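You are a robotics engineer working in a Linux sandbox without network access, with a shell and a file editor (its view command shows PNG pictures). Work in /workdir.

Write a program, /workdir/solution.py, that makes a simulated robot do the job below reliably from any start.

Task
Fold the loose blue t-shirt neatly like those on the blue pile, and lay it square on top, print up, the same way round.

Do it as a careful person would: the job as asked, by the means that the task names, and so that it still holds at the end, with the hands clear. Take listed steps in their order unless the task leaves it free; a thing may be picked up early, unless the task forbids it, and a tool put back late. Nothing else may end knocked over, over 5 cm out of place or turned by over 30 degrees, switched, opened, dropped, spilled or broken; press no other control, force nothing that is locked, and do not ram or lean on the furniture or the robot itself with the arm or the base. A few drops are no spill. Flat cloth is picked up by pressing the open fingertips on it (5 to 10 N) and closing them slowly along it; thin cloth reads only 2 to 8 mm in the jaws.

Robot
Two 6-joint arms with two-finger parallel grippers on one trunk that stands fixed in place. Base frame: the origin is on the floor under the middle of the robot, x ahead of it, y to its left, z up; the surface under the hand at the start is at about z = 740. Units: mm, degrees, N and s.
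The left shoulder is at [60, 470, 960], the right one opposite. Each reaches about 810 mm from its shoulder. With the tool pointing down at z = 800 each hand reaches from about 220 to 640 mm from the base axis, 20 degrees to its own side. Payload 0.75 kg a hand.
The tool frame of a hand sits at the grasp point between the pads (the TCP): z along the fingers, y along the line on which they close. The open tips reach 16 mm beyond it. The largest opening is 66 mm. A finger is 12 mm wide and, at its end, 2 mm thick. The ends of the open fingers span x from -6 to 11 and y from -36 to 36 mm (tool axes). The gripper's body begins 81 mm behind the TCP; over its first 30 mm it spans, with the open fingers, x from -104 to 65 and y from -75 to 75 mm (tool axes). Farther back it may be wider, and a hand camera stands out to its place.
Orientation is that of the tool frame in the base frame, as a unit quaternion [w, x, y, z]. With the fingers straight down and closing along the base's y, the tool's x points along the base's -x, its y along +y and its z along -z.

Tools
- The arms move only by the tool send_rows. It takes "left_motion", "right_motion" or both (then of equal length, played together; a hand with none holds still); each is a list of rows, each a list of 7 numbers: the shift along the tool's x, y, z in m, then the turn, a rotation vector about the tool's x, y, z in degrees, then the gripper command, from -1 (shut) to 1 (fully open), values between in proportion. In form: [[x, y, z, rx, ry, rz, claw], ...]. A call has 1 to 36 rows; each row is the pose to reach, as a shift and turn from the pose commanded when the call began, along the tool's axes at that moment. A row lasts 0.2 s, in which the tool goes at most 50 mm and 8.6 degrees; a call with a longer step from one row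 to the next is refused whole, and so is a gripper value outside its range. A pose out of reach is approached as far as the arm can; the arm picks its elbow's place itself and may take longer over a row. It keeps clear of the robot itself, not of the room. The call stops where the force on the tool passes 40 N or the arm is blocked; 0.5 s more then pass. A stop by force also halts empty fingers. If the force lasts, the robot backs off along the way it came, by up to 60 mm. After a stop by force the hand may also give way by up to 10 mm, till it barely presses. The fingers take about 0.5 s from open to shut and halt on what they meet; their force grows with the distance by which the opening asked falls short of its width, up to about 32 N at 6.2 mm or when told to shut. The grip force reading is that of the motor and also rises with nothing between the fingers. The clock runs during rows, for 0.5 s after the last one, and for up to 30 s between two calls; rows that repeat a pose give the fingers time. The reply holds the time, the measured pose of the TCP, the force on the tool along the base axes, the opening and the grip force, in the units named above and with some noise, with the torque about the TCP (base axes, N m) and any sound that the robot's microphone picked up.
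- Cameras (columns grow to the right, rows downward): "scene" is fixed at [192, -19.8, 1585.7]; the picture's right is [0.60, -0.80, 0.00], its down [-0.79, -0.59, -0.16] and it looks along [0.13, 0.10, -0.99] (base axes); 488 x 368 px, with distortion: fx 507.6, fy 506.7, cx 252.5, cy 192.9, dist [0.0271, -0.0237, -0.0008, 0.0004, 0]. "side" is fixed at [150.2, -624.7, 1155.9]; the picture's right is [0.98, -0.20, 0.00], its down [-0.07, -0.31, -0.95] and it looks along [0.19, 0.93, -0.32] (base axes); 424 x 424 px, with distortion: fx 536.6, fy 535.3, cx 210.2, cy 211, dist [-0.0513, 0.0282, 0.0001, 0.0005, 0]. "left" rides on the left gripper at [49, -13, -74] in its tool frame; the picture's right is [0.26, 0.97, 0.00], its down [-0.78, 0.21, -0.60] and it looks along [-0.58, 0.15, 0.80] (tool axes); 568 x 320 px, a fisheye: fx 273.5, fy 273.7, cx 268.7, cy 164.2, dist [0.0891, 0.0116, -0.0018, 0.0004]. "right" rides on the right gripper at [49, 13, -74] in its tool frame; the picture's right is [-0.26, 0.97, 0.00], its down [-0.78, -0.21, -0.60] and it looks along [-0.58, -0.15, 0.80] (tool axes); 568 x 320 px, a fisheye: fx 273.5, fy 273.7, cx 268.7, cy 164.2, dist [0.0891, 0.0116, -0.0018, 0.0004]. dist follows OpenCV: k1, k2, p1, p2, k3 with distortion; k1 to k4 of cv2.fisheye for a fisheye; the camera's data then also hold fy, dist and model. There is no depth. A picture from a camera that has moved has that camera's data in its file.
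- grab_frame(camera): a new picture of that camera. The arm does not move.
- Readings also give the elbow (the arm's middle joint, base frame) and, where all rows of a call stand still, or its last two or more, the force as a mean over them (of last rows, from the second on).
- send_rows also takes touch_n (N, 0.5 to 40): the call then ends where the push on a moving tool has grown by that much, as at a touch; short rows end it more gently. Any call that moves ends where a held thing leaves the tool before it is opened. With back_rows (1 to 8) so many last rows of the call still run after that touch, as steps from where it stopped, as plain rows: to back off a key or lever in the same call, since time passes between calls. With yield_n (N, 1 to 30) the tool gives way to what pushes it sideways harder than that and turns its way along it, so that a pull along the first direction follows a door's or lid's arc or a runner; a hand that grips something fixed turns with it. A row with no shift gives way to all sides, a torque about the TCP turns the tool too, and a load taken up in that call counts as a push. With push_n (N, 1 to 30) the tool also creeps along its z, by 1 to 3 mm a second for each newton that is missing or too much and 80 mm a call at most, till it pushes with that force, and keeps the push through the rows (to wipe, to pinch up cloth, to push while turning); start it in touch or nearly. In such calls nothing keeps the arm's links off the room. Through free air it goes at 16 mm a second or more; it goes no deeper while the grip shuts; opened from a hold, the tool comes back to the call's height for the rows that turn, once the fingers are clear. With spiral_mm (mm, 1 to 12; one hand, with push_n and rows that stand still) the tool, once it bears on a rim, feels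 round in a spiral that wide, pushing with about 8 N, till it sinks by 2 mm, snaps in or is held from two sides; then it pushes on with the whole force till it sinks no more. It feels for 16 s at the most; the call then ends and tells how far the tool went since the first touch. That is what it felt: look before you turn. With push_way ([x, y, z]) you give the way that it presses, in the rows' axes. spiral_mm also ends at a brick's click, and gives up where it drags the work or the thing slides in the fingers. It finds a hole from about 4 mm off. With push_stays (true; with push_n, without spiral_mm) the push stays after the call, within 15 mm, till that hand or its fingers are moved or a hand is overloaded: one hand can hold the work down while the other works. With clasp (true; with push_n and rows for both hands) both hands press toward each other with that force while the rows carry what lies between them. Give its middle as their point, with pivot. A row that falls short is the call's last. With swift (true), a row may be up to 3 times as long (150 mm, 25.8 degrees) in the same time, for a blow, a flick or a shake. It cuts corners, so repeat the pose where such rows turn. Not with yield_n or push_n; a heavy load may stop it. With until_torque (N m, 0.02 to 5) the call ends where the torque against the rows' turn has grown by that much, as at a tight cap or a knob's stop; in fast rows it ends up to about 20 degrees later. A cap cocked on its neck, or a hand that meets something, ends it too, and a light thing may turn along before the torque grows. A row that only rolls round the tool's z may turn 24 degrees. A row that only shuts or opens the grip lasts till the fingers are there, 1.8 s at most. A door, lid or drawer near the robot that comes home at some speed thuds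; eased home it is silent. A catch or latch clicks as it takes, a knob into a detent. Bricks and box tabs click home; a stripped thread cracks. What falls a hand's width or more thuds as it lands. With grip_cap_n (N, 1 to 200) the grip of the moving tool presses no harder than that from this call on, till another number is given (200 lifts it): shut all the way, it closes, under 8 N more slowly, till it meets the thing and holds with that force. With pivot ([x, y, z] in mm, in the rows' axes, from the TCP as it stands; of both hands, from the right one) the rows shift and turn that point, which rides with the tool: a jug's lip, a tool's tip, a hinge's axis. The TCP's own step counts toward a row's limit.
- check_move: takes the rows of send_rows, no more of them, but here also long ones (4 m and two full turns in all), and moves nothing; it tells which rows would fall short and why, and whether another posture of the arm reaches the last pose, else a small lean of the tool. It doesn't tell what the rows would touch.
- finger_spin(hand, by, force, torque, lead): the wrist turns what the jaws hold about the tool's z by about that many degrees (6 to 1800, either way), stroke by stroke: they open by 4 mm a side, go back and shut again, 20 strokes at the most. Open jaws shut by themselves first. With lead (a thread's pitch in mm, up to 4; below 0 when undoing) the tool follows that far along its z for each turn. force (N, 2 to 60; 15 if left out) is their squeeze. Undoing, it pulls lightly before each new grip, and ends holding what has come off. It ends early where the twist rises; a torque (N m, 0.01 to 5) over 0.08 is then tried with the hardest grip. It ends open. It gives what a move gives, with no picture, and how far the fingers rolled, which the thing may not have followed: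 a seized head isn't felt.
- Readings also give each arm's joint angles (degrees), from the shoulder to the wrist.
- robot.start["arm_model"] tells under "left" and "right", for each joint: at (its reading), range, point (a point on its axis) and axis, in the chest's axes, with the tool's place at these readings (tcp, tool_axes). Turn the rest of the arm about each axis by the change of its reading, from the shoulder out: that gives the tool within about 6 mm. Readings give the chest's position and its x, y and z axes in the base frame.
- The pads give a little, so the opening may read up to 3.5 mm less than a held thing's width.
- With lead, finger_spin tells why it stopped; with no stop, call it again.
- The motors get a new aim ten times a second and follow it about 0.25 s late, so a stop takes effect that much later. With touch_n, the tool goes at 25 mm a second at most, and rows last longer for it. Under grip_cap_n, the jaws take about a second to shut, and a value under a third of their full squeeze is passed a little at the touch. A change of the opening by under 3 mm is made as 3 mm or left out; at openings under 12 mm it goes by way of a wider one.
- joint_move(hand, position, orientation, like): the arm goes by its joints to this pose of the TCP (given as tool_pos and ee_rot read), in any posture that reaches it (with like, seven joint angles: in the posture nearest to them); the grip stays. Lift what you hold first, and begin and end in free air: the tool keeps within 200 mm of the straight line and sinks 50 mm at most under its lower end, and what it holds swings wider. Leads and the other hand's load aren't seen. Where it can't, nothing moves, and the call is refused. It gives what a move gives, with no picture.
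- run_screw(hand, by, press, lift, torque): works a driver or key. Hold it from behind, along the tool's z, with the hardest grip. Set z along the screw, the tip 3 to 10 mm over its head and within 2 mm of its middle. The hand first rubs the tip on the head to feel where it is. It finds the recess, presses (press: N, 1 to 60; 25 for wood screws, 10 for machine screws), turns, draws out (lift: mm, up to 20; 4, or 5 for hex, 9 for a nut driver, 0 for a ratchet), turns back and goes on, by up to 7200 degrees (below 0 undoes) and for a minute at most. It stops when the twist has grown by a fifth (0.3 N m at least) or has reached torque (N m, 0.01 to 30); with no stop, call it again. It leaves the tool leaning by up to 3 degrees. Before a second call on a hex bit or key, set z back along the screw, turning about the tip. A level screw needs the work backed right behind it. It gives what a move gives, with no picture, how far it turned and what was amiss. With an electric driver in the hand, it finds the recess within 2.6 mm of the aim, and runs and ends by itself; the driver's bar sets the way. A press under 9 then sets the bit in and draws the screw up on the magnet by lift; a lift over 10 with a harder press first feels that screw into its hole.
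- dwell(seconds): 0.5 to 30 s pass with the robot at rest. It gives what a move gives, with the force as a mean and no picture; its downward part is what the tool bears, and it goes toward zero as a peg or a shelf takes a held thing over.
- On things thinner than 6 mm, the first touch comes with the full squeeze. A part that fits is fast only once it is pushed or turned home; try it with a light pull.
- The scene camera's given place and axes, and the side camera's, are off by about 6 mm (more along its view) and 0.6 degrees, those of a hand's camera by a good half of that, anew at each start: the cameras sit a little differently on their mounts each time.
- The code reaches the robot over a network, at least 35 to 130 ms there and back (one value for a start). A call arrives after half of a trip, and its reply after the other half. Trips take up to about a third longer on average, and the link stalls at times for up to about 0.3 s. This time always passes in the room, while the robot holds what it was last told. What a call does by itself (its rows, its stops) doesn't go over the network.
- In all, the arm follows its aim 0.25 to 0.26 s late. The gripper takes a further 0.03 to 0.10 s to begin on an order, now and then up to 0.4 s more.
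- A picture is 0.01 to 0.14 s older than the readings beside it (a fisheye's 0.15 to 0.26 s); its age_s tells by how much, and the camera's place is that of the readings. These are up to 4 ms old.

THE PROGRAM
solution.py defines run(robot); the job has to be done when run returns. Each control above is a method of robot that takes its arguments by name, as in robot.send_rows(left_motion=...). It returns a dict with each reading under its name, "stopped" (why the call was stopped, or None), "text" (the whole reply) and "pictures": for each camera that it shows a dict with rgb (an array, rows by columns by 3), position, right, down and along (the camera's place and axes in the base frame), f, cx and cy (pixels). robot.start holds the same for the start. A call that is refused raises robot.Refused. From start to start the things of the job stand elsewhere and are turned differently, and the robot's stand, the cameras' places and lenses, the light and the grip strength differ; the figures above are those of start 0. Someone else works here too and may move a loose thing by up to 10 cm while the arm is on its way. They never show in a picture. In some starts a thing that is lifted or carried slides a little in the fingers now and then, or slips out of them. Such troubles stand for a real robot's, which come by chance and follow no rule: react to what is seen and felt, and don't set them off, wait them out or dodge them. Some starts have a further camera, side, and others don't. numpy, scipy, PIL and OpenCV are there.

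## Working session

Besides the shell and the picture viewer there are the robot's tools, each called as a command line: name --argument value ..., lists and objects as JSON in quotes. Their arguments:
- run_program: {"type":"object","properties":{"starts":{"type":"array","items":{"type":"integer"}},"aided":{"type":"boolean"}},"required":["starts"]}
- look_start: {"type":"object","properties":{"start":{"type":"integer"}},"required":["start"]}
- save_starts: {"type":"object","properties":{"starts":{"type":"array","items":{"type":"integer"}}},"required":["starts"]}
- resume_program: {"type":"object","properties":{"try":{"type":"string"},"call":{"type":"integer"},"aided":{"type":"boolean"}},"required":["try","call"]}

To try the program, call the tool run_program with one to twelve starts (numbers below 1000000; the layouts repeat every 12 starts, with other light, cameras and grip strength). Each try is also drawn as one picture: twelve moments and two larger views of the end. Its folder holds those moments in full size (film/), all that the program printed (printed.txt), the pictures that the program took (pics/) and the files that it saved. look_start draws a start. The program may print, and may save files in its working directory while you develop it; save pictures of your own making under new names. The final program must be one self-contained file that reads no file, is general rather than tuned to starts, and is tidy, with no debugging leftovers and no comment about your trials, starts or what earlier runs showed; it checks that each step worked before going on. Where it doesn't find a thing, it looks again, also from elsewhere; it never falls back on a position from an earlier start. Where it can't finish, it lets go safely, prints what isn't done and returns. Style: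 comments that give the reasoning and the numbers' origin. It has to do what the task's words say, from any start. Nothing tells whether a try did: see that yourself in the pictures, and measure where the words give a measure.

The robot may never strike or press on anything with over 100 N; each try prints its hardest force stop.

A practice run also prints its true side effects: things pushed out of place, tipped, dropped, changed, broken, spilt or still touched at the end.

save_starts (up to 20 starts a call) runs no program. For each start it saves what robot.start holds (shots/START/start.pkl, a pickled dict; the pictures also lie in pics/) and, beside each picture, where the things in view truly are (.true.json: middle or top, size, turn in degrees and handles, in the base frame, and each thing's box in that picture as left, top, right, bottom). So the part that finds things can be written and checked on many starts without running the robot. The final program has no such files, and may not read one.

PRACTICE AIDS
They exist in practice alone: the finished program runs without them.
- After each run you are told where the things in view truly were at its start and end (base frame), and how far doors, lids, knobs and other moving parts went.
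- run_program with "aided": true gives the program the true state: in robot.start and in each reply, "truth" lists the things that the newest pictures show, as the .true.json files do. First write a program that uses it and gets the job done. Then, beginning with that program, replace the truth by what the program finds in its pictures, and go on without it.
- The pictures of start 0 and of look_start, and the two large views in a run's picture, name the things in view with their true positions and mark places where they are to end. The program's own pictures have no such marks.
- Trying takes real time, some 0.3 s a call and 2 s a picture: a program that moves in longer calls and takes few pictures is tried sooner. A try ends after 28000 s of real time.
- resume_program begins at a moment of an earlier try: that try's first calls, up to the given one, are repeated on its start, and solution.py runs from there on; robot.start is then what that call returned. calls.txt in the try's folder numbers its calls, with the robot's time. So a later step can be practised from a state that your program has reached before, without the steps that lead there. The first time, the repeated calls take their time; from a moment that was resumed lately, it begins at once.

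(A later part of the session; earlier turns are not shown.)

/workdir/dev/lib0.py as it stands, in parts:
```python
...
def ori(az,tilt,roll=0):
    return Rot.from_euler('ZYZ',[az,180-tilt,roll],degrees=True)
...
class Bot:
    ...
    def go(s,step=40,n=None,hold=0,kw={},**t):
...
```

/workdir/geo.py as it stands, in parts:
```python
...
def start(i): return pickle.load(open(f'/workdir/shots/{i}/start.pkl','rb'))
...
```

View /workdir/m.png

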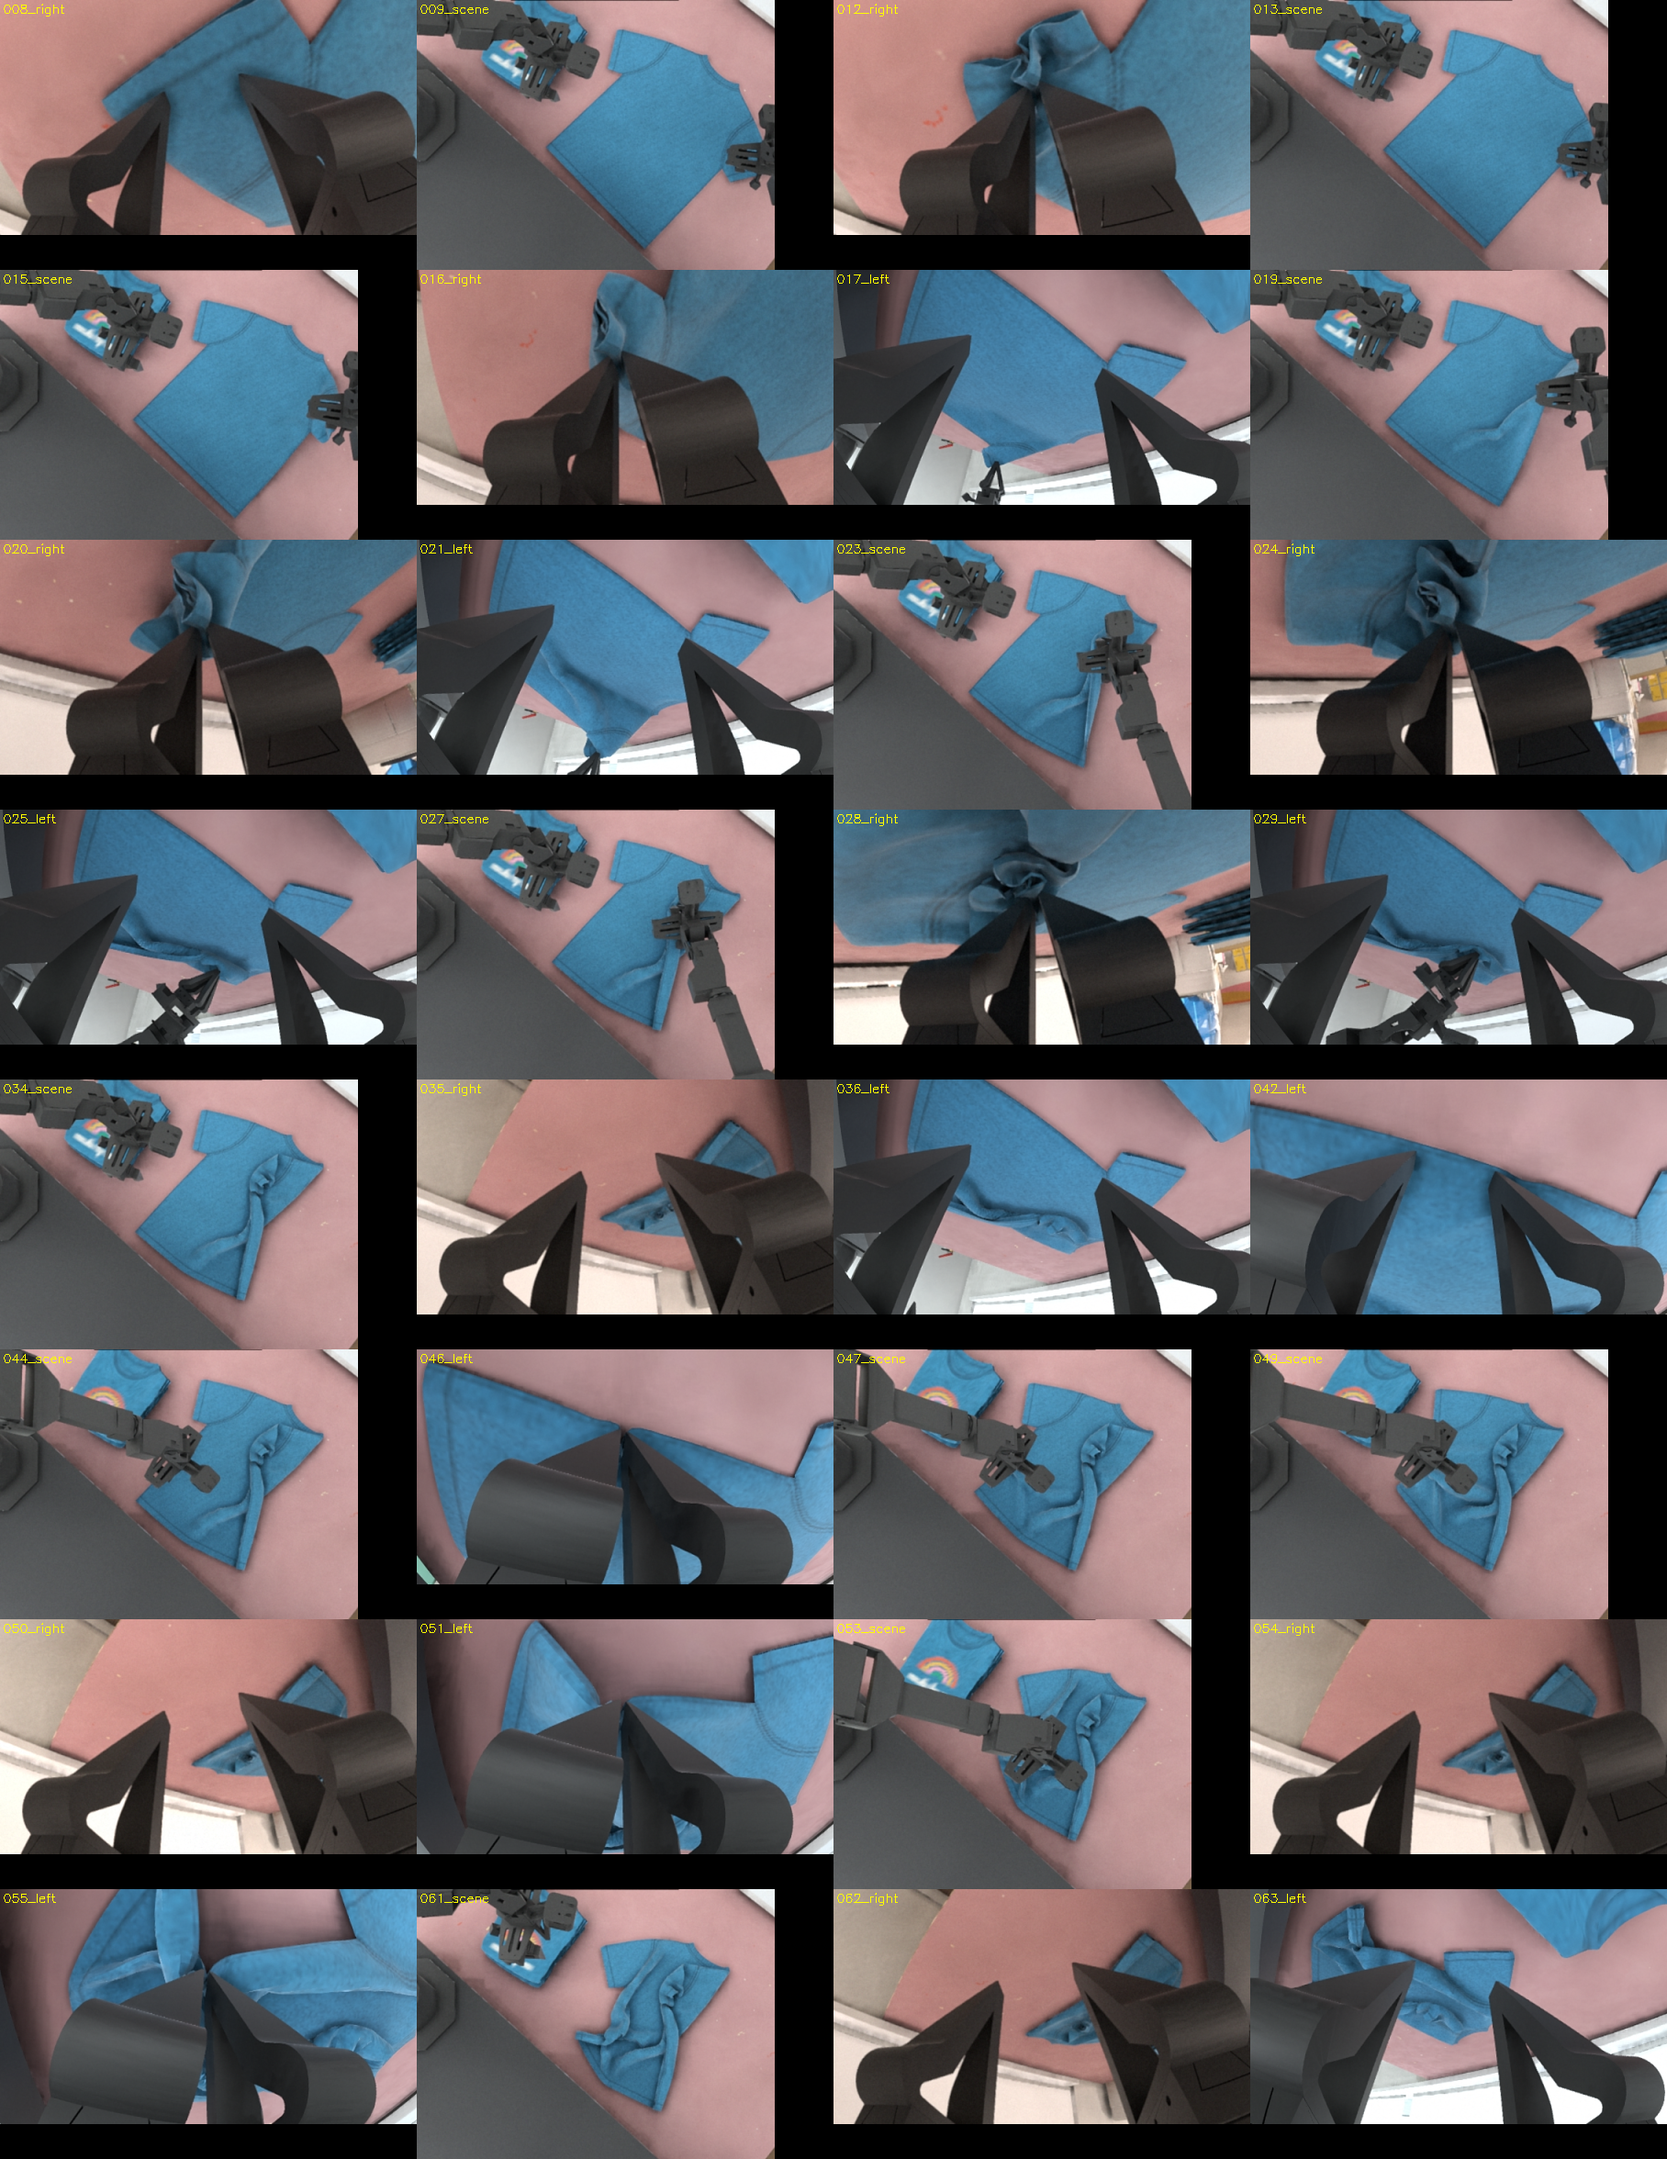

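```bash
cd /workdir; cat > dev/e4.py <<'E'
def run(robot):
    b=Bot(robot)
    b.go(left=([350,250,900],ori(-40,0)),right=([350,-400,1000],ori(20,0)))
    def chk(h,L):
        Ri=b.R[h].inv()
        r=robot.check_move(**{h+'_motion':[[*map(float,Ri.apply(np.array(p)-b.p[h])/1000),*map(float,(Ri*R).as_rotvec(degrees=True)),0.] for p,R in L]})
        return r
    first=True
    for (x,y) in [(200,100),(200,0),(200,-100),(220,-100),(240,-100),(260,-100),(220,-200),(240,-220),(270,-240),(220,-150)]:
        az=np.degrees(np.arctan2(y-470,x-60));r=np.hypot(x-60,y-470)
        for tilt,roll,a in [(max(0,(r-560)/3.4),0,az),(max(0,(r-560)/3.4),0,az-15),(max(0,(r-560)/3.4),180,az),(max(0,(r-560)/3.4),90,az)]:
            R=ori(a,tilt,roll)
            o=chk('left',[([x+60,y+40,900],ori(a,tilt,roll/2)),([x+60,y,850],R),([x,y,850],R),([x,y,800],R),([x,y,770],R),([x,y,750],R),([x,y,735],R)])
            if first: print(o);first=False
            print(x,y,round(tilt),roll,round(a),o['text'][:330].replace('\n',' | '))
    for (x,y) in [(290,400),(260,450),(230,450),(230,520)]:
        for tilt in (-30,0,20,40):
          for roll in (0,):
            R=ori(0,tilt,roll)
            o=chk('left',[([x+100,y,900],R),([x,y,900],R),([x,y,850],R),([x,y,815],R)])
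            print(x,y,round(tilt),roll,o['text'][:330].replace('\n',' | '))
E
cat dev/lib0.py dev/e4.py > solution.py
```

```text
(no output)
```

run_program --starts '[7]'

```text
start 7: the program ran to its end; ended at 5 s after 57 calls; force stops 0; side effects: none; picture: runs/006_start7/film.png
truly, at the start (base frame, mm): blue t-shirt middle [430.0, 40.0, 742.0], its own corners (two of the hem, then the upper outer ends) [[189.0, -111.0, 742.0], [210.0, 221.0, 742.0], [561.0, 285.0, 743.0], [528.0, -219.0, 743.0]], the middle of its top edge [633.0, 28.0, 742.0], 100% lying open; folded blue t-shirt middle [377.0, 409.0, 792.0], turned -80.0 degrees; folded blue t-shirt middle [389.0, 415.0, 771.0], turned -79.0 degrees; folded blue t-shirt middle [382.0, 419.0, 750.0], turned -82.0 degrees
truly, at the end (base frame, mm): blue t-shirt middle [430.0, 40.0, 742.0], its own corners (two of the hem, then the upper outer ends) [[189.0, -111.0, 742.0], [210.0, 221.0, 742.0], [561.0, 285.0, 743.0], [528.0, -219.0, 743.0]], the middle of its top edge [633.0, 28.0, 742.0], 100% lying open; folded blue t-shirt middle [377.0, 409.0, 792.0], turned -80.0 degrees; folded blue t-shirt middle [389.0, 415.0, 771.0], turned -79.0 degrees; folded blue t-shirt middle [382.0, 419.0, 750.0], turned -82.0 degrees
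fall short: row 5, 6, 7 (row 5: the arm would meet the robot's body; short by 18.0 mm and 0.0 degrees; no clear posture reaches the last pose from here)
220 -150 24 0 -76 left hand would fall short: row 4, 5, 6, 7 (row 4: the arm would meet the robot's body; short by 26.0 mm and 0.0 degrees; no clear posture reaches the last pose from here)
220 -150 24 0 -91 left hand would fall short: row 4, 5, 6, 7 (row 4: the arm would meet the robot's body; short by 22.0 mm and 0.0 degrees; no clear posture reaches the last pose from here; it does with the tool turned by [-21.0, 20.0, -9.0] degrees about the base axes)
220 -150 24 180 -76 left hand would fall short: row 2, 3, 4, 5, 6, 7 (row 2: the arm is stretched; short by 37.0 mm and 152.0 degrees; no clear posture reaches the last pose from here)
220 -150 24 90 -76 left hand would fall short: row 6, 7 (row 6: the arm would meet the robot's body; short by 22.0 mm and 0.0 degrees; no clear posture reaches the last pose from here)
290 400 -30 0 every row is in reach
290 400 0 0 every row is in reach
290 400 20 0 every row is in reach
290 400 40 0 every row is in reach
260 450 -30 0 every row is in reach
260 450 0 0 every row is in reach
260 450 20 0 every row is in reach
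260 450 40 0 left hand would fall short: row 3, 4 (row 3: the arm would meet the robot's body; short by 20.0 mm and 0.0 degrees; no clear posture reaches the last pose from here; it does with the tool turned by [0.0, 15.0, 0.0] degrees about the base axes)
230 450 -30 0 every row is in reach
230 450 0 0 every row is in reach
230 450 20 0 left hand would fall short: row 3, 4 (row 3: the arm would meet the robot's body; short by 5.0 mm and 0.0 degrees; no clear posture reaches the last pose from here; it does with the tool turned by [0.0, 15.0, 0.0] degrees about the base axes)
230 450 40 0 left hand would fall short: row 3, 4 (row 3: the arm would meet the robot's body; short by 48.0 mm and 0.0 degrees; no clear posture reaches the last pose from here)
230 520 -30 0 every row is in reach
230 520 0 0 every row is in reach
230 520 20 0 left hand would fall short: row 3, 4 (row 3: the arm would meet the robot's body; short by 10.0 mm and 0.0 degrees; no clear posture reaches the last pose from here; it does with the tool turned by [-20.0, 21.0, -8.0] degrees about the base axes)
230 520 40 0 left hand would fall short: row 3, 4 (row 3: the arm would meet the robot's body; short by 50.0 mm and 0.0 degrees; no clear posture reaches the last pose from here)
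```

```bash
cd /workdir; cut -c1-260 runs/006_start7/printed.txt
```

```text
{'stopped': None, 'text': "left hand would fall short: row 4, 5, 6, 7 (row 4: the arm would meet the robot's body; short by 49.0 mm and 0.0 degrees; no clear posture reaches the last pose from here)", 'left hand would fall short': "row 4, 5, 6, 7 (row 4: the a
200 100 0 0 -69 left hand would fall short: row 4, 5, 6, 7 (row 4: the arm would meet the robot's body; short by 49.0 mm and 0.0 degrees; no clear posture reaches the last pose from here)
200 100 0 0 -84 left hand would fall short: row 4, 5, 6, 7 (row 4: the arm would meet the robot's body; short by 49.0 mm and 0.0 degrees; no clear posture reaches the last pose from here)
200 100 0 180 -69 left hand would fall short: row 3, 4, 5, 6, 7 (row 3: joint 6 at its end (1 is at the shoulder); short by 31.0 mm and 1.0 degrees; no clear posture reaches the last pose from here)
200 100 0 90 -69 left hand would fall short: row 4, 5, 6, 7 (row 4: the arm would meet the robot's body; short by 21.0 mm and 0.0 degrees; no clear posture reaches the last pose from here; it does with the tool turned by [-11.0, 28.0, 0.0] degrees about the ba
200 0 0 0 -73 left hand would fall short: row 4, 5, 6, 7 (row 4: the arm would meet the robot's body; short by 47.0 mm and 0.0 degrees; no clear posture reaches the last pose from here)
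200 0 0 0 -88 left hand would fall short: row 4, 5, 6, 7 (row 4: the arm would meet the robot's body; short by 48.0 mm and 0.0 degrees; no clear posture reaches the last pose from here)
200 0 0 180 -73 left hand would fall short: row 3, 4, 5, 6, 7 (row 3: joint 6 at its end (1 is at the shoulder); short by 33.0 mm and 1.0 degrees; no clear posture reaches the last pose from here)
200 0 0 90 -73 left hand would fall short: row 4, 5, 6, 7 (row 4: the arm would meet the robot's body; short by 12.0 mm and 0.0 degrees; no clear posture reaches the last pose from here; it does with the tool turned by [-9.0, 29.0, 0.0] degrees about the base 
200 -100 8 0 -76 left hand would fall short: row 4, 5, 6, 7 (row 4: the arm would meet the robot's body; short by 47.0 mm and 0.0 degrees; no clear posture reaches the last pose from here)
200 -100 8 0 -91 left hand would fall short: row 4, 5, 6, 7 (row 4: the arm would meet the robot's body; short by 47.0 mm and 0.0 degrees; no clear posture reaches the last pose from here)
200 -100 8 180 -76 left hand would fall short: row 3, 4, 5, 6, 7 (row 3: joint 6 at its end (1 is at the shoulder); short by 40.0 mm and 1.0 degrees; no clear posture reaches the last pose from here)
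200 -100 8 90 -76 left hand would fall short: row 4, 5, 6, 7 (row 4: the arm would meet the robot's body; short by 15.0 mm and 0.0 degrees; no clear posture reaches the last pose from here; it does with the tool turned by [-26.0, 15.0, -3.0] degrees about the 
220 -100 9 0 -74 left hand would fall short: row 4, 5, 6, 7 (row 4: the arm would meet the robot's body; short by 24.0 mm and 0.0 degrees; no clear posture reaches the last pose from here)
220 -100 9 0 -89 left hand would fall short: row 4, 5, 6, 7 (row 4: the arm would meet the robot's body; short by 20.0 mm and 0.0 degrees; no clear posture reaches the last pose from here; it does with the tool turned by [-21.0, 21.0, -4.0] degrees about the b
220 -100 9 180 -74 left hand would fall short: row 3, 4, 5, 6, 7 (row 3: joint 6 at its end (1 is at the shoulder); short by 40.0 mm and 1.0 degrees; no clear posture reaches the last pose from here)
220 -100 9 90 -74 left hand would fall short: row 7 (row 7: the arm would meet the robot's body; short by 4.0 mm and 0.0 degrees; no clear posture reaches the last pose from here; it does with the tool turned by [-13.0, 7.0, -2.0] degrees about the base axes)
240 -100 11 0 -72 left hand would fall short: row 5, 6, 7 (row 5: the arm would meet the robot's body; short by 18.0 mm and 0.0 degrees; no clear posture reaches the last pose from here; it does with the tool turned by [-26.0, 13.0, -5.0] degrees about the bas
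240 -100 11 0 -87 left hand would fall short: row 6, 7 (row 6: the arm would meet the robot's body; short by 11.0 mm and 0.0 degrees; no clear posture reaches the last pose from here; it does with the tool turned by [-11.0, 10.0, -2.0] degrees about the base a
240 -100 11 180 -72 left hand would fall short: row 3, 4, 5, 6, 7 (row 3: joint 6 at its end (1 is at the shoulder); short by 40.0 mm and 1.0 degrees; no clear posture reaches the last pose from here; it does with the tool turned by [-26.0, 13.0, -5.0] degrees
240 -100 11 90 -72 left hand would fall short: row 7 (row 7: the arm would meet the robot's body; short by 5.0 mm and 0.0 degrees; no clear posture reaches the last pose from here; it does with the tool turned by [-13.0, 7.0, -2.0] degrees about the base axes)
260 -100 13 0 -71 every row is in reach
260 -100 13 0 -86 every row is in reach
260 -100 13 180 -71 left hand would fall short: row 3, 4, 5, 6, 7 (row 3: joint 6 at its end (1 is at the shoulder); short by 39.0 mm and 1.0 degrees; no clear posture reaches the last pose from here; it does with the tool turned by [-13.0, 6.0, -3.0] degrees 
260 -100 13 90 -71 left hand would fall short: row 7 (row 7: the arm would meet the robot's body; short by 5.0 mm and 0.0 degrees; no clear posture reaches the last pose from here; it does with the tool turned by [-13.0, 6.0, -3.0] degrees about the base axes)
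220 -200 38 0 -77 left hand would fall short: row 4, 5, 6, 7 (row 4: the arm would meet the robot's body; short by 28.0 mm and 0.0 degrees; no clear posture reaches the last pose from here)
220 -200 38 0 -92 left hand would fall short: row 4, 5, 6, 7 (row 4: the arm would meet the robot's body; short by 26.0 mm and 0.0 degrees; no clear posture reaches the last pose from here)
220 -200 38 180 -77 left hand would fall short: row 2, 3, 4, 5, 6, 7 (row 2: the arm is stretched; short by 47.0 mm and 195.0 degrees; no clear posture reaches the last pose from here)
220 -200 38 90 -77 left hand would fall short: row 5, 6, 7 (row 5: the arm would meet the robot's body; short by 30.0 mm and 0.0 degrees; no clear posture reaches the last pose from here)
240 -220 45 0 -75 left hand would fall short: row 4, 5, 6, 7 (row 4: the arm would meet the robot's body; short by 15.0 mm and 0.0 degrees; no clear posture reaches the last pose from here)
240 -220 45 0 -90 left hand would fall short: row 5, 6, 7 (row 5: the arm would meet the robot's body; short by 18.0 mm and 0.0 degrees; no clear posture reaches the last pose from here)
240 -220 45 180 -75 left hand would fall short: row 2, 3, 4, 5, 6, 7 (row 2: the arm is stretched; short by 50.0 mm and 209.0 degrees; no clear posture reaches the last pose from here)
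240 -220 45 90 -75 left hand would fall short: row 5, 6, 7 (row 5: the arm would meet the robot's body; short by 6.0 mm and 0.0 degrees; no clear posture reaches the last pose from here)
270 -240 53 0 -74 left hand would fall short: row 5, 6, 7 (row 5: the arm would meet the robot's body; short by 12.0 mm and 0.0 degrees; no clear posture reaches the last pose from here)
270 -240 53 0 -89 left hand would fall short: row 2, 5, 6, 7 (row 2: joint 2 at its end (1 is at the shoulder); short by 17.0 mm and 0.0 degrees; no clear posture reaches the last pose from here)
270 -240 53 180 -74 left hand would fall short: row 2, 3, 5, 6, 7 (row 2: joint 2 at its end (1 is at the shoulder); short by 53.0 mm and 223.0 degrees; no clear posture reaches the last pose from here)
270 -240 53 90 -74 left hand would fall short: row 5, 6, 7 (row 5: the arm would meet the robot's body; short by 18.0 mm and 0.0 degrees; no clear posture reaches the last pose from here)
220 -150 24 0 -76 left hand would fall short: row 4, 5, 6, 7 (row 4: the arm would meet the robot's body; short by 26.0 mm and 0.0 degrees; no clear posture reaches the last pose from here)
220 -150 24 0 -91 left hand would fall short: row 4, 5, 6, 7 (row 4: the arm would meet the robot's body; short by 22.0 mm and 0.0 degrees; no clear posture reaches the last pose from here; it does with the tool turned by [-21.0, 20.0, -9.0] degrees about the 
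220 -150 24 180 -76 left hand would fall short: row 2, 3, 4, 5, 6, 7 (row 2: the arm is stretched; short by 37.0 mm and 152.0 degrees; no clear posture reaches the last pose from here)
220 -150 24 90 -76 left hand would fall short: row 6, 7 (row 6: the arm would meet the robot's body; short by 22.0 mm and 0.0 degrees; no clear posture reaches the last pose from here)
290 400 -30 0 every row is in reach
290 400 0 0 every row is in reach
290 400 20 0 every row is in reach
290 400 40 0 every row is in reach
260 450 -30 0 every row is in reach
260 450 0 0 every row is in reach
260 450 20 0 every row is in reach
260 450 40 0 left hand would fall short: row 3, 4 (row 3: the arm would meet the robot's body; short by 20.0 mm and 0.0 degrees; no clear posture reaches the last pose from here; it does with the tool turned by [0.0, 15.0, 0.0] degrees about the base axes)
230 450 -30 0 every row is in reach
230 450 0 0 every row is in reach
230 450 20 0 left hand would fall short: row 3, 4 (row 3: the arm would meet the robot's body; short by 5.0 mm and 0.0 degrees; no clear posture reaches the last pose from here; it does with the tool turned by [0.0, 15.0, 0.0] degrees about the base axes)
230 450 40 0 left hand would fall short: row 3, 4 (row 3: the arm would meet the robot's body; short by 48.0 mm and 0.0 degrees; no clear posture reaches the last pose from here)
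230 520 -30 0 every row is in reach
230 520 0 0 every row is in reach
230 520 20 0 left hand would fall short: row 3, 4 (row 3: the arm would meet the robot's body; short by 10.0 mm and 0.0 degrees; no clear posture reaches the last pose from here; it does with the tool turned by [-20.0, 21.0, -8.0] degrees about the base axes)
230 520 40 0 left hand would fall short: row 3, 4 (row 3: the arm would meet the robot's body; short by 50.0 mm and 0.0 degrees; no clear posture reaches the last pose from here)
```

```bash
cd /workdir; cat > dev/e5.py <<'E'
def run(robot):
    import re,pickle
    b=Bot(robot)
    b.go(left=([350,150,900],ori(-90,0),-0.3),right=([350,-400,1000],ori(20,0)))
    def chk(h,L,g):
        Ri=b.R[h].inv()
        r=robot.check_move(**{h+'_motion':[[*map(float,Ri.apply(np.array(p)-b.p[h])/1000),*map(float,(Ri*R).as_rotvec(degrees=True)),g] for p,R in L]})
        return r
    out=[]
    for g in (-0.3,1.0):
      b.go(left=(None,None,g),n=1)
      for z in (742,770) if g<0 else (742,):
        for az,tilt,roll in [(0,0,0),(-45,0,0),(-90,0,0),(-135,0,0),(-160,0,0),(-180,0,0),(-75,20,0),(-75,35,0),(-90,20,0),(-90,35,0),(-110,20,0),(-110,35,0),(-135,20,0),(-135,35,0),(-180,20,0),(0,-20,0),(-45,-20,0)]:
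            R=ori(az,tilt,roll);y=60
            L=[([320,y,850],ori(-90,0)),([320,y,850],R)]+[([272-3*k,y,z],R) for k in range(33)]
            o=chk('left',L,g);m=re.search(r'\(row (\d+): ([^;]*)',o['text'])
            x=272-3*(int(m.group(1))-4) if m else None
            print(g,z,az,tilt,x,m and m.group(2)[-14:]);out.append((g,z,az,tilt,x))
    pickle.dump(out,open('wall.pkl','wb'))
E
cat dev/lib0.py dev/e5.py > solution.py
```

```text
(no output)
```

run_program --starts '[7,6,2]' --aided true

```text
start 7: the program ran to its end; ended at 8 s after 54 calls; force stops 0; side effects: none; picture: runs/007_start7/film.png
truly, at the start (base frame, mm): blue t-shirt middle [430.0, 40.0, 742.0], its own corners (two of the hem, then the upper outer ends) [[189.0, -111.0, 742.0], [210.0, 221.0, 742.0], [561.0, 285.0, 743.0], [528.0, -219.0, 743.0]], the middle of its top edge [633.0, 28.0, 742.0], 100% lying open; folded blue t-shirt middle [377.0, 409.0, 792.0], turned -80.0 degrees; folded blue t-shirt middle [389.0, 415.0, 771.0], turned -79.0 degrees; folded blue t-shirt middle [382.0, 419.0, 750.0], turned -82.0 degrees
truly, at the end (base frame, mm): blue t-shirt middle [430.0, 40.0, 742.0], its own corners (two of the hem, then the upper outer ends) [[189.0, -111.0, 742.0], [210.0, 221.0, 742.0], [561.0, 285.0, 743.0], [528.0, -219.0, 743.0]], the middle of its top edge [633.0, 28.0, 742.0], 100% lying open; folded blue t-shirt middle [377.0, 409.0, 792.0], turned -80.0 degrees; folded blue t-shirt middle [389.0, 415.0, 771.0], turned -79.0 degrees; folded blue t-shirt middle [382.0, 419.0, 750.0], turned -82.0 degrees
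-0.3 742 0 0 236 e robot's body
-0.3 742 -45 0 236 e robot's body
-0.3 742 -90 0 248 e robot's body
-0.3 742 -135 0 239 e robot's body
-0.3 742 -160 0 215 e robot's body
-0.3 742 -180 0 212 e robot's body
-0.3 742 -75 20 257 e robot's body
-0.3 742 -75 35 263 e robot's body
-0.3 742 -90 20 248 e robot's body
-0.3 742 -90 35 248 e robot's body
-0.3 742 -110 20 239 e robot's body
-0.3 742 -110 35 233 e robot's body
-0.3 742 -135 20 221 e robot's body
-0.3 742 -135 35 206 e robot's body
-0.3 742 -180 20 179 e robot's body
-0.3 742 0 -20 203 e robot's body
-0.3 742 -45 -20 218 e robot's body
-0.3 770 0 0 200 e robot's body
-0.3 770 -45 0 218 e robot's body
-0.3 770 -90 0 212 e robot's body
-0.3 770 -135 0 218 e robot's body
-0.3 770 -160 0 212 e robot's body
-0.3 770 -180 0 200 e robot's body
-0.3 770 -75 20 221 e robot's body
-0.3 770 -75 35 260 e robot's body
-0.3 770 -90 20 212 e robot's body
-0.3 770 -90 35 248 e robot's body
-0.3 770 -110 20 212 e robot's body
-0.3 770 -110 35 227 e robot's body
-0.3 770 -135 20 203 e robot's body
-0.3 770 -135 35 194 e robot's body
-0.3 770 -180 20 179 e robot's body
-0.3 770 0 -20 185 e robot's body
-0.3 770 -45 -20 206 e robot's body
1.0 742 0 0 236 e robot's body
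1.0 742 -45 0 236 e robot's body
1.0 742 -90 0 248 e robot's body
1.0 742 -135 0 239 e robot's body
1.0 742 -160 0 218 e robot's body
1.0 742 -180 0 212 e robot's body
1.0 742 -75 20 257 e robot's body
1.0 742 -75 35 263 e robot's body
1.0 742 -90 20 248 e robot's body
1.0 742 -90 35 248 e robot's body
1.0 742 -110 20 239 e robot's body
1.0 742 -110 35 233 e robot's body
1.0 742 -135 20 221 e robot's body
1.0 742 -135 35 209 e robot's body
1.0 742 -180 20 179 e robot's body
1.0 742 0 -20 203 e robot's body
1.0 742 -45 -20 221 e robot's body

start 6: the program ran to its end; ended at 12 s after 54 calls; force stops 0; side effects: none; picture: runs/007_start6/film.png
truly, at the start (base frame, mm): blue t-shirt middle [444.0, -66.0, 742.0], its own corners (two of the hem, then the upper outer ends) [[216.0, -238.0, 742.0], [209.0, 95.0, 742.0], [553.0, 189.0, 743.0], [565.0, -316.0, 743.0]], the middle of its top edge [647.0, -61.0, 742.0], 100% lying open; folded blue t-shirt middle [398.0, 495.0, 792.0], turned -70.0 degrees; folded blue t-shirt middle [409.0, 496.0, 771.0], turned -69.0 degrees; folded blue t-shirt middle [402.0, 501.0, 750.0], turned -72.0 degrees
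truly, at the end (base frame, mm): blue t-shirt middle [444.0, -66.0, 742.0], its own corners (two of the hem, then the upper outer ends) [[216.0, -238.0, 742.0], [209.0, 95.0, 742.0], [553.0, 189.0, 743.0], [565.0, -316.0, 743.0]], the middle of its top edge [647.0, -61.0, 742.0], 100% lying open; folded blue t-shirt middle [398.0, 495.0, 792.0], turned -70.0 degrees; folded blue t-shirt middle [409.0, 496.0, 771.0], turned -69.0 degrees; folded blue t-shirt middle [402.0, 501.0, 750.0], turned -72.0 degrees
-0.3 742 0 0 236 e robot's body
-0.3 742 -45 0 236 e robot's body
-0.3 742 -90 0 248 e robot's body
-0.3 742 -135 0 239 e robot's body
-0.3 742 -160 0 215 e robot's body
-0.3 742 -180 0 212 e robot's body
-0.3 742 -75 20 257 e robot's body
-0.3 742 -75 35 263 e robot's body
-0.3 742 -90 20 248 e robot's body
-0.3 742 -90 35 248 e robot's body
-0.3 742 -110 20 239 e robot's body
-0.3 742 -110 35 233 e robot's body
-0.3 742 -135 20 218 e robot's body
-0.3 742 -135 35 206 e robot's body
-0.3 742 -180 20 179 e robot's body
-0.3 742 0 -20 203 e robot's body
-0.3 742 -45 -20 218 e robot's body
-0.3 770 0 0 200 e robot's body
-0.3 770 -45 0 218 e robot's body
-0.3 770 -90 0 212 e robot's body
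-0.3 770 -135 0 218 e robot's body
-0.3 770 -160 0 212 e robot's body
-0.3 770 -180 0 200 e robot's body
-0.3 770 -75 20 221 e robot's body
-0.3 770 -75 35 260 e robot's body
-0.3 770 -90 20 212 e robot's body
-0.3 770 -90 35 248 e robot's body
-0.3 770 -110 20 212 e robot's body
-0.3 770 -110 35 227 e robot's body
-0.3 770 -135 20 203 e robot's body
-0.3 770 -135 35 194 e robot's body
-0.3 770 -180 20 179 e robot's body
-0.3 770 0 -20 185 e robot's body
-0.3 770 -45 -20 206 e robot's body
1.0 742 0 0 236 e robot's body
1.0 742 -45 0 236 e robot's body
1.0 742 -90 0 248 e robot's body
1.0 742 -135 0 239 e robot's body
1.0 742 -160 0 218 e robot's body
1.0 742 -180 0 212 e robot's body
1.0 742 -75 20 257 e robot's body
1.0 742 -75 35 263 e robot's body
1.0 742 -90 20 248 e robot's body
1.0 742 -90 35 248 e robot's body
1.0 742 -110 20 239 e robot's body
1.0 742 -110 35 233 e robot's body
1.0 742 -135 20 218 e robot's body
1.0 742 -135 35 209 e robot's body
1.0 742 -180 20 179 e robot's body
1.0 742 0 -20 203 e robot's body
1.0 742 -45 -20 221 e robot's body

start 2: the program ran to its end; ended at 8 s after 54 calls; force stops 0; side effects: none; picture: runs/007_start2/film.png
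truly, at the start (base frame, mm): blue t-shirt middle [458.0, 93.0, 742.0], its own corners (two of the hem, then the upper outer ends) [[243.0, -95.0, 742.0], [212.0, 237.0, 742.0], [549.0, 355.0, 743.0], [596.0, -148.0, 743.0]], the middle of its top edge [660.0, 112.0, 742.0], 100% lying open
truly, at the end (base frame, mm): blue t-shirt middle [458.0, 93.0, 742.0], its own corners (two of the hem, then the upper outer ends) [[243.0, -95.0, 742.0], [212.0, 237.0, 742.0], [549.0, 355.0, 743.0], [596.0, -148.0, 743.0]], the middle of its top edge [660.0, 112.0, 742.0], 100% lying open; folded blue t-shirt middle [398.0, 500.0, 792.0], turned -115.0 degrees; folded blue t-shirt middle [405.0, 496.0, 771.0], turned -113.0 degrees; folded blue t-shirt middle [401.0, 506.0, 750.0], turned -116.0 degrees
-0.3 742 0 0 239 e robot's body
-0.3 742 -45 0 239 e robot's body
-0.3 742 -90 0 251 e robot's body
-0.3 742 -135 0 239 e robot's body
-0.3 742 -160 0 215 e robot's body
-0.3 742 -180 0 212 e robot's body
-0.3 742 -75 20 260 e robot's body
-0.3 742 -75 35 266 e robot's body
-0.3 742 -90 20 251 e robot's body
-0.3 742 -90 35 251 e robot's body
-0.3 742 -110 20 242 e robot's body
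-0.3 742 -110 35 236 e robot's body
-0.3 742 -135 20 221 e robot's body
-0.3 742 -135 35 209 e robot's body
-0.3 742 -180 20 182 e robot's body
-0.3 742 0 -20 203 e robot's body
-0.3 742 -45 -20 221 e robot's body
-0.3 770 0 0 203 e robot's body
-0.3 770 -45 0 221 e robot's body
-0.3 770 -90 0 212 e robot's body
-0.3 770 -135 0 221 e robot's body
-0.3 770 -160 0 212 e robot's body
-0.3 770 -180 0 200 e robot's body
-0.3 770 -75 20 224 e robot's body
-0.3 770 -75 35 263 e robot's body
-0.3 770 -90 20 212 e robot's body
-0.3 770 -90 35 251 e robot's body
-0.3 770 -110 20 212 e robot's body
-0.3 770 -110 35 227 e robot's body
-0.3 770 -135 20 206 e robot's body
-0.3 770 -135 35 197 e robot's body
-0.3 770 -180 20 182 e robot's body
-0.3 770 0 -20 188 e robot's body
-0.3 770 -45 -20 209 e robot's body
1.0 742 0 0 239 e robot's body
1.0 742 -45 0 239 e robot's body
1.0 742 -90 0 251 e robot's body
1.0 742 -135 0 239 e robot's body
1.0 742 -160 0 221 e robot's body
1.0 742 -180 0 212 e robot's body
1.0 742 -75 20 260 e robot's body
1.0 742 -75 35 266 e robot's body
1.0 742 -90 20 251 e robot's body
1.0 742 -90 35 251 e robot's body
1.0 742 -110 20 242 e robot's body
1.0 742 -110 35 236 e robot's body
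1.0 742 -135 20 221 e robot's body
1.0 742 -135 35 212 e robot's body
1.0 742 -180 20 182 e robot's body
1.0 742 0 -20 203 e robot's body
1.0 742 -45 -20 221 e robot's body
```

```bash
cd /workdir; paste runs/007_start7/printed.txt <(cut -d' ' -f5 runs/007_start6/printed.txt) <(cut -d' ' -f5 runs/007_start2/printed.txt)
```

```text
-0.3 742 0 0 236 e robot's body	236	239
-0.3 742 -45 0 236 e robot's body	236	239
-0.3 742 -90 0 248 e robot's body	248	251
-0.3 742 -135 0 239 e robot's body	239	239
-0.3 742 -160 0 215 e robot's body	215	215
-0.3 742 -180 0 212 e robot's body	212	212
-0.3 742 -75 20 257 e robot's body	257	260
-0.3 742 -75 35 263 e robot's body	263	266
-0.3 742 -90 20 248 e robot's body	248	251
-0.3 742 -90 35 248 e robot's body	248	251
-0.3 742 -110 20 239 e robot's body	239	242
-0.3 742 -110 35 233 e robot's body	233	236
-0.3 742 -135 20 221 e robot's body	218	221
-0.3 742 -135 35 206 e robot's body	206	209
-0.3 742 -180 20 179 e robot's body	179	182
-0.3 742 0 -20 203 e robot's body	203	203
-0.3 742 -45 -20 218 e robot's body	218	221
-0.3 770 0 0 200 e robot's body	200	203
-0.3 770 -45 0 218 e robot's body	218	221
-0.3 770 -90 0 212 e robot's body	212	212
-0.3 770 -135 0 218 e robot's body	218	221
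-0.3 770 -160 0 212 e robot's body	212	212
-0.3 770 -180 0 200 e robot's body	200	200
-0.3 770 -75 20 221 e robot's body	221	224
-0.3 770 -75 35 260 e robot's body	260	263
-0.3 770 -90 20 212 e robot's body	212	212
-0.3 770 -90 35 248 e robot's body	248	251
-0.3 770 -110 20 212 e robot's body	212	212
-0.3 770 -110 35 227 e robot's body	227	227
-0.3 770 -135 20 203 e robot's body	203	206
-0.3 770 -135 35 194 e robot's body	194	197
-0.3 770 -180 20 179 e robot's body	179	182
-0.3 770 0 -20 185 e robot's body	185	188
-0.3 770 -45 -20 206 e robot's body	206	209
1.0 742 0 0 236 e robot's body	236	239
1.0 742 -45 0 236 e robot's body	236	239
1.0 742 -90 0 248 e robot's body	248	251
1.0 742 -135 0 239 e robot's body	239	239
1.0 742 -160 0 218 e robot's body	218	221
1.0 742 -180 0 212 e robot's body	212	212
1.0 742 -75 20 257 e robot's body	257	260
1.0 742 -75 35 263 e robot's body	263	266
1.0 742 -90 20 248 e robot's body	248	251
1.0 742 -90 35 248 e robot's body	248	251
1.0 742 -110 20 239 e robot's body	239	242
1.0 742 -110 35 233 e robot's body	233	236
1.0 742 -135 20 221 e robot's body	218	221
1.0 742 -135 35 209 e robot's body	209	212
1.0 742 -180 20 179 e robot's body	179	182
1.0 742 0 -20 203 e robot's body	203	203
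1.0 742 -45 -20 221 e robot's body	221	221
```

```bash
cd /workdir; cat > dev/lib1.py <<'E'
import numpy as np, cv2
from scipy.spatial.transform import Rotation as Rot
H=('left','right');SG={'left':1,'right':-1}
SH={h:np.array([60,470.*SG[h],960]) for h in H}
def ori(az,tilt,roll=0):
    return Rot.from_euler('ZYZ',[az,180-tilt,roll],degrees=True)
def quat(q): return Rot.from_quat([q[1],q[2],q[3],q[0]])
def grip(w): return -1.0 if w<=0 else min(1.,w/33-1)
def azim(h,p): return np.degrees(np.arctan2(p[1]-SH[h][1],p[0]-SH[h][0]))
def stretch(h,p,R): return np.linalg.norm(p-R.apply([0,0,200])-SH[h])
HULL=np.array([(x,y,-81) for x in(-37,25) for y in(-73,73)]+[(61,y,z) for y in(-25,25) for z in (-62,-86)]+[(x,y,-55) for x in(-25,25) for y in(-37,37)]+[(0,y,16) for y in(-20,20)],float)
def wallgap(p,R):
    P=p+R.apply(HULL);return np.maximum(P[:,0]-175,P[:,2]-830).min()
def lean(h,p,R,reach=590):
    "tilt R about the axis across the arm until the wrist is in reach"
    a=np.radians(azim(h,p));ax=np.array([np.sin(a),-np.cos(a),0])
    for t in np.arange(0,70,0.5):
        Q=Rot.from_rotvec(ax*np.radians(t))*R
        if stretch(h,p,Q)<=reach:break
    return Q
def pinch_ori(h,p,az_pref,wall=4,reach=590):
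    best=None
    for az in np.arange(az_pref-70,az_pref+71,5):
        for t in np.arange(0,48,2):
            R=ori(az,t);q=np.r_[p[:2],746]
            if stretch(h,q,R)<=reach and wallgap(q,R)>=wall:
                c=abs(az-az_pref)*0.5+t
                if best is None or c<best[0]:best=(c,az,t)
                break
    return best
class Bot:
    def __init__(s,robot):
        s.r=robot; s.last=robot.start
        s.p={h:np.array(s.last[h+'_tool_pos'],float) for h in H}
        s.R={h:quat(s.last[h+'_ee_rot']) for h in H}
        s.g={h:1.0 if s.last[h+'_gripper_width']>64 else (-1.0 if s.last[h+'_grasp_force']>4 else grip(s.last[h+'_gripper_width'])) for h in H}
    def pos(s,h): return np.array(s.last[h+'_tool_pos'],float)
    def w(s,h): return s.last[h+'_gripper_width']
    def fz(s,h): return s.last[h+'_contact_force'][2]
    def show(s,tag,hs=H):
        l=s.last
        print(tag,'t',l['time_s'],l['stopped'] or '',*[f"| {h[0]} {s.p[h].round(0)} e{(s.pos(h)-s.p[h]).round(0)} F{np.round(l[h+'_contact_force'])} w{l[h+'_gripper_width']} {l[h+'_grasp_force']}" for h in hs])
    def play(s,paths,**kw):
        n=max(len(v) for v in paths.values())
        paths={h:list(v)+[v[-1]]*(n-len(v)) for h,v in paths.items()}
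        # split long steps
        out={h:[] for h in paths};prev={h:(s.p[h],s.R[h],s.g[h]) for h in paths}
        for i in range(n):
            k=int(max(np.ceil(max(1e-3,np.linalg.norm(v[i][0]-prev[h][0])/48,np.degrees((v[i][1]*prev[h][1].inv()).magnitude())/8.4)) for h,v in paths.items()))
            for h,v in paths.items():
                p0,R0,g0=prev[h];p,R,g=v[i];w=(R*R0.inv()).as_rotvec()
                out[h]+=[(p0+(p-p0)*u,Rot.from_rotvec(w*u)*R0,g) for u in np.arange(1,k+1)/k];prev[h]=v[i]
        paths=out;n=len(next(iter(out.values())))
        for i in range(0,n,36):
            a={}
            for h,v in paths.items():
                Ri=s.R[h].inv()
                a[h+'_motion']=[[*map(float,Ri.apply(p-s.p[h])/1000),*map(float,(Ri*R).as_rotvec(degrees=True)),float(g)] for p,R,g in v[i:i+36]]
            s.last=s.r.send_rows(**a,**kw)
            for h,v in paths.items(): s.p[h],s.R[h],s.g[h]=v[i:i+36][-1]
            short=[l for l in s.last['text'].split('\n') if 'out of reach' in l]
            if s.last['stopped'] or short:
                print('STOP',s.last['stopped'],short)
                for h in paths: s.p[h]=s.pos(h);s.R[h]=quat(s.last[h+'_ee_rot'])
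                break
        return s.last
    def go(s,step=45,n=None,hold=0,kw={},**t):
        T={}
        for h,v in t.items():
            p,R,g=(list(v)+[None,None])[:3]
            T[h]=(s.p[h] if p is None else np.array(p,float),s.R[h] if R is None else R,s.g[h] if g is None else g)
        n=n or int(max(1,*[np.ceil(max(np.linalg.norm(p-s.p[h])/step,np.degrees((R*s.R[h].inv()).magnitude())/8)) for h,(p,R,g) in T.items()]))
        P={}
        for h,(p,R,g) in T.items():
            w=(R*s.R[h].inv()).as_rotvec()
            P[h]=[(s.p[h]+(p-s.p[h])*u,Rot.from_rotvec(w*u)*s.R[h],g) for u in np.arange(1,n+1)/n]
            P[h]+=[P[h][-1]]*hold
        return s.play(P,**kw)
    def snap(s,*c):
        return [s.r.grab_frame(camera=k) for k in c]
TIP=np.array([2.,0,16])
def tcp(tip,R): return np.asarray(tip,float)-R.apply(TIP)
def pinch(b,T,opening=24,force=13,top=744,snap=False):
    "T: hand -> (xy, R)"
    b.go(**{h:(tcp(np.r_[p[:2],top+75],R),R,grip(opening)) for h,(p,R) in T.items()})
    b.go(step=25,**{h:(tcp(np.r_[p[:2],top+4],R),) for h,(p,R) in T.items()});b.show('near',T)
    for k in range(6):
        d={}
        for h,(p,R) in T.items():
            e=force-b.fz(h)
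            if e>2:
                d[h]=(b.p[h]-[0,0,np.clip(e*0.9,3,7)],)
        if not d:break
        b.go(n=1,**d);b.show('down',T)
    if snap:b.snap(*T)
    b.play({h:[(b.p[h],b.R[h],grip(w)) for w in list(np.arange(opening-5,12,-5))+[0]] for h in T});b.show('shut',T)
    if snap:b.snap(*T)
def park(b):
    b.go(left=([300,560,1010],ori(-50,0)),right=([300,-520,1010],ori(50,0)))
def frame(t):
    c=np.array(t['own_corners']);hem=(c[0]+c[1])/2;u=np.array(t['neck'])-hem;u[2]=0;u/=np.linalg.norm(u);v=np.array([-u[1],u[0],0])
    return lambda a,l,z=0:np.array([*(hem+u*a+v*l)[:2],z])
def shirt(rep): return [x for x in rep['truth'] if x['name']=='blue t-shirt'][0]
E
cat > mk.py <<'E'
import sys,pickle,glob,os
keys={tuple(pickle.load(open(f,'rb'))['left_tool_pos']):int(f.split('/')[1]) for f in glob.glob('shots/*/start.pkl')}
src=''.join(open('dev/'+a+'.py').read()+'\n' for a in sys.argv[1:])
src+=f"KEYS={keys!r}\ndef which(robot):\n    p=np.array(robot.start['left_tool_pos']);return KEYS[min(KEYS,key=lambda k:np.linalg.norm(p-k))]\n"
open('solution.py','w').write(src);compile(src,'s','exec')
E
cat > dev/e6.py <<'E'
def side(b,W,s,Sg,opening,hk,snap):
    # s=-1: right side
    hS,hH=('right','left') if s<0 else ('left','right')
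    lf=88
    for aH in range(18,90,3):
        o=pinch_ori(hH,W(aH,s*152),s*90)
        if o and o[2]<=40:break
    oS=pinch_ori(hS,W(Sg[0],s*Sg[1]),-s*30)
    print('H',aH,o,'S',oS)
    G={hH:(aH,152,o),hS:(*Sg,oS)}
    pinch(b,{h:(W(a,s*l),ori(*o[1:])) for h,(a,l,o) in G.items()},opening,snap=snap)
    P={}
    for h,(a,l,o) in G.items():
        d=l-lf;P[h]=[]
        for th in np.linspace(0,np.pi,17)[1:]:
            u=th/np.pi
            z=744+hk*d*np.sin(th)+14*u+(12*np.cos(th) if th<np.pi/2 else 0)
            tip=W(a,s*(lf+d*np.cos(th)),z)
            R=lean(h,tip+[0,0,12],ori(*o[1:]));p=tcp(tip,R)
            while wallgap(p,R)<3:p=p+[1,0,0]
            P[h].append((p,R,-1.))
    b.play({h:v[:8] for h,v in P.items()});b.show('mid')
    if snap:b.snap('scene',*G)
    b.play({h:v[8:] for h,v in P.items()});b.show('end')
    if snap:b.snap('scene',*G)
    b.play({h:[(b.p[h],b.R[h],grip(24))]+[(b.p[h]+[0,0,z],b.R[h],grip(24)) for z in (20,50,90)] for h in G})
    park(b);b.snap('scene')
    print(shirt(b.last))
def run(robot):
    b=Bot(robot);W=frame(shirt(robot.start));k=which(robot)
    Sg,opening,hk={7:((372,158),24,0.8),3:((330,232),24,0.75),4:((350,195),24,0.8),8:((330,232),32,0.6),11:((372,158),18,0.6),19:((310,215),18,0.75)}[k]
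    first=-1 if W(200,0)[1]>0 else 1
    side(b,W,first,Sg,opening,hk,True)
    side(b,W,-first,Sg,opening,hk,False)
E
python3 mk.py lib1 e6
```

```text
(no output)
```

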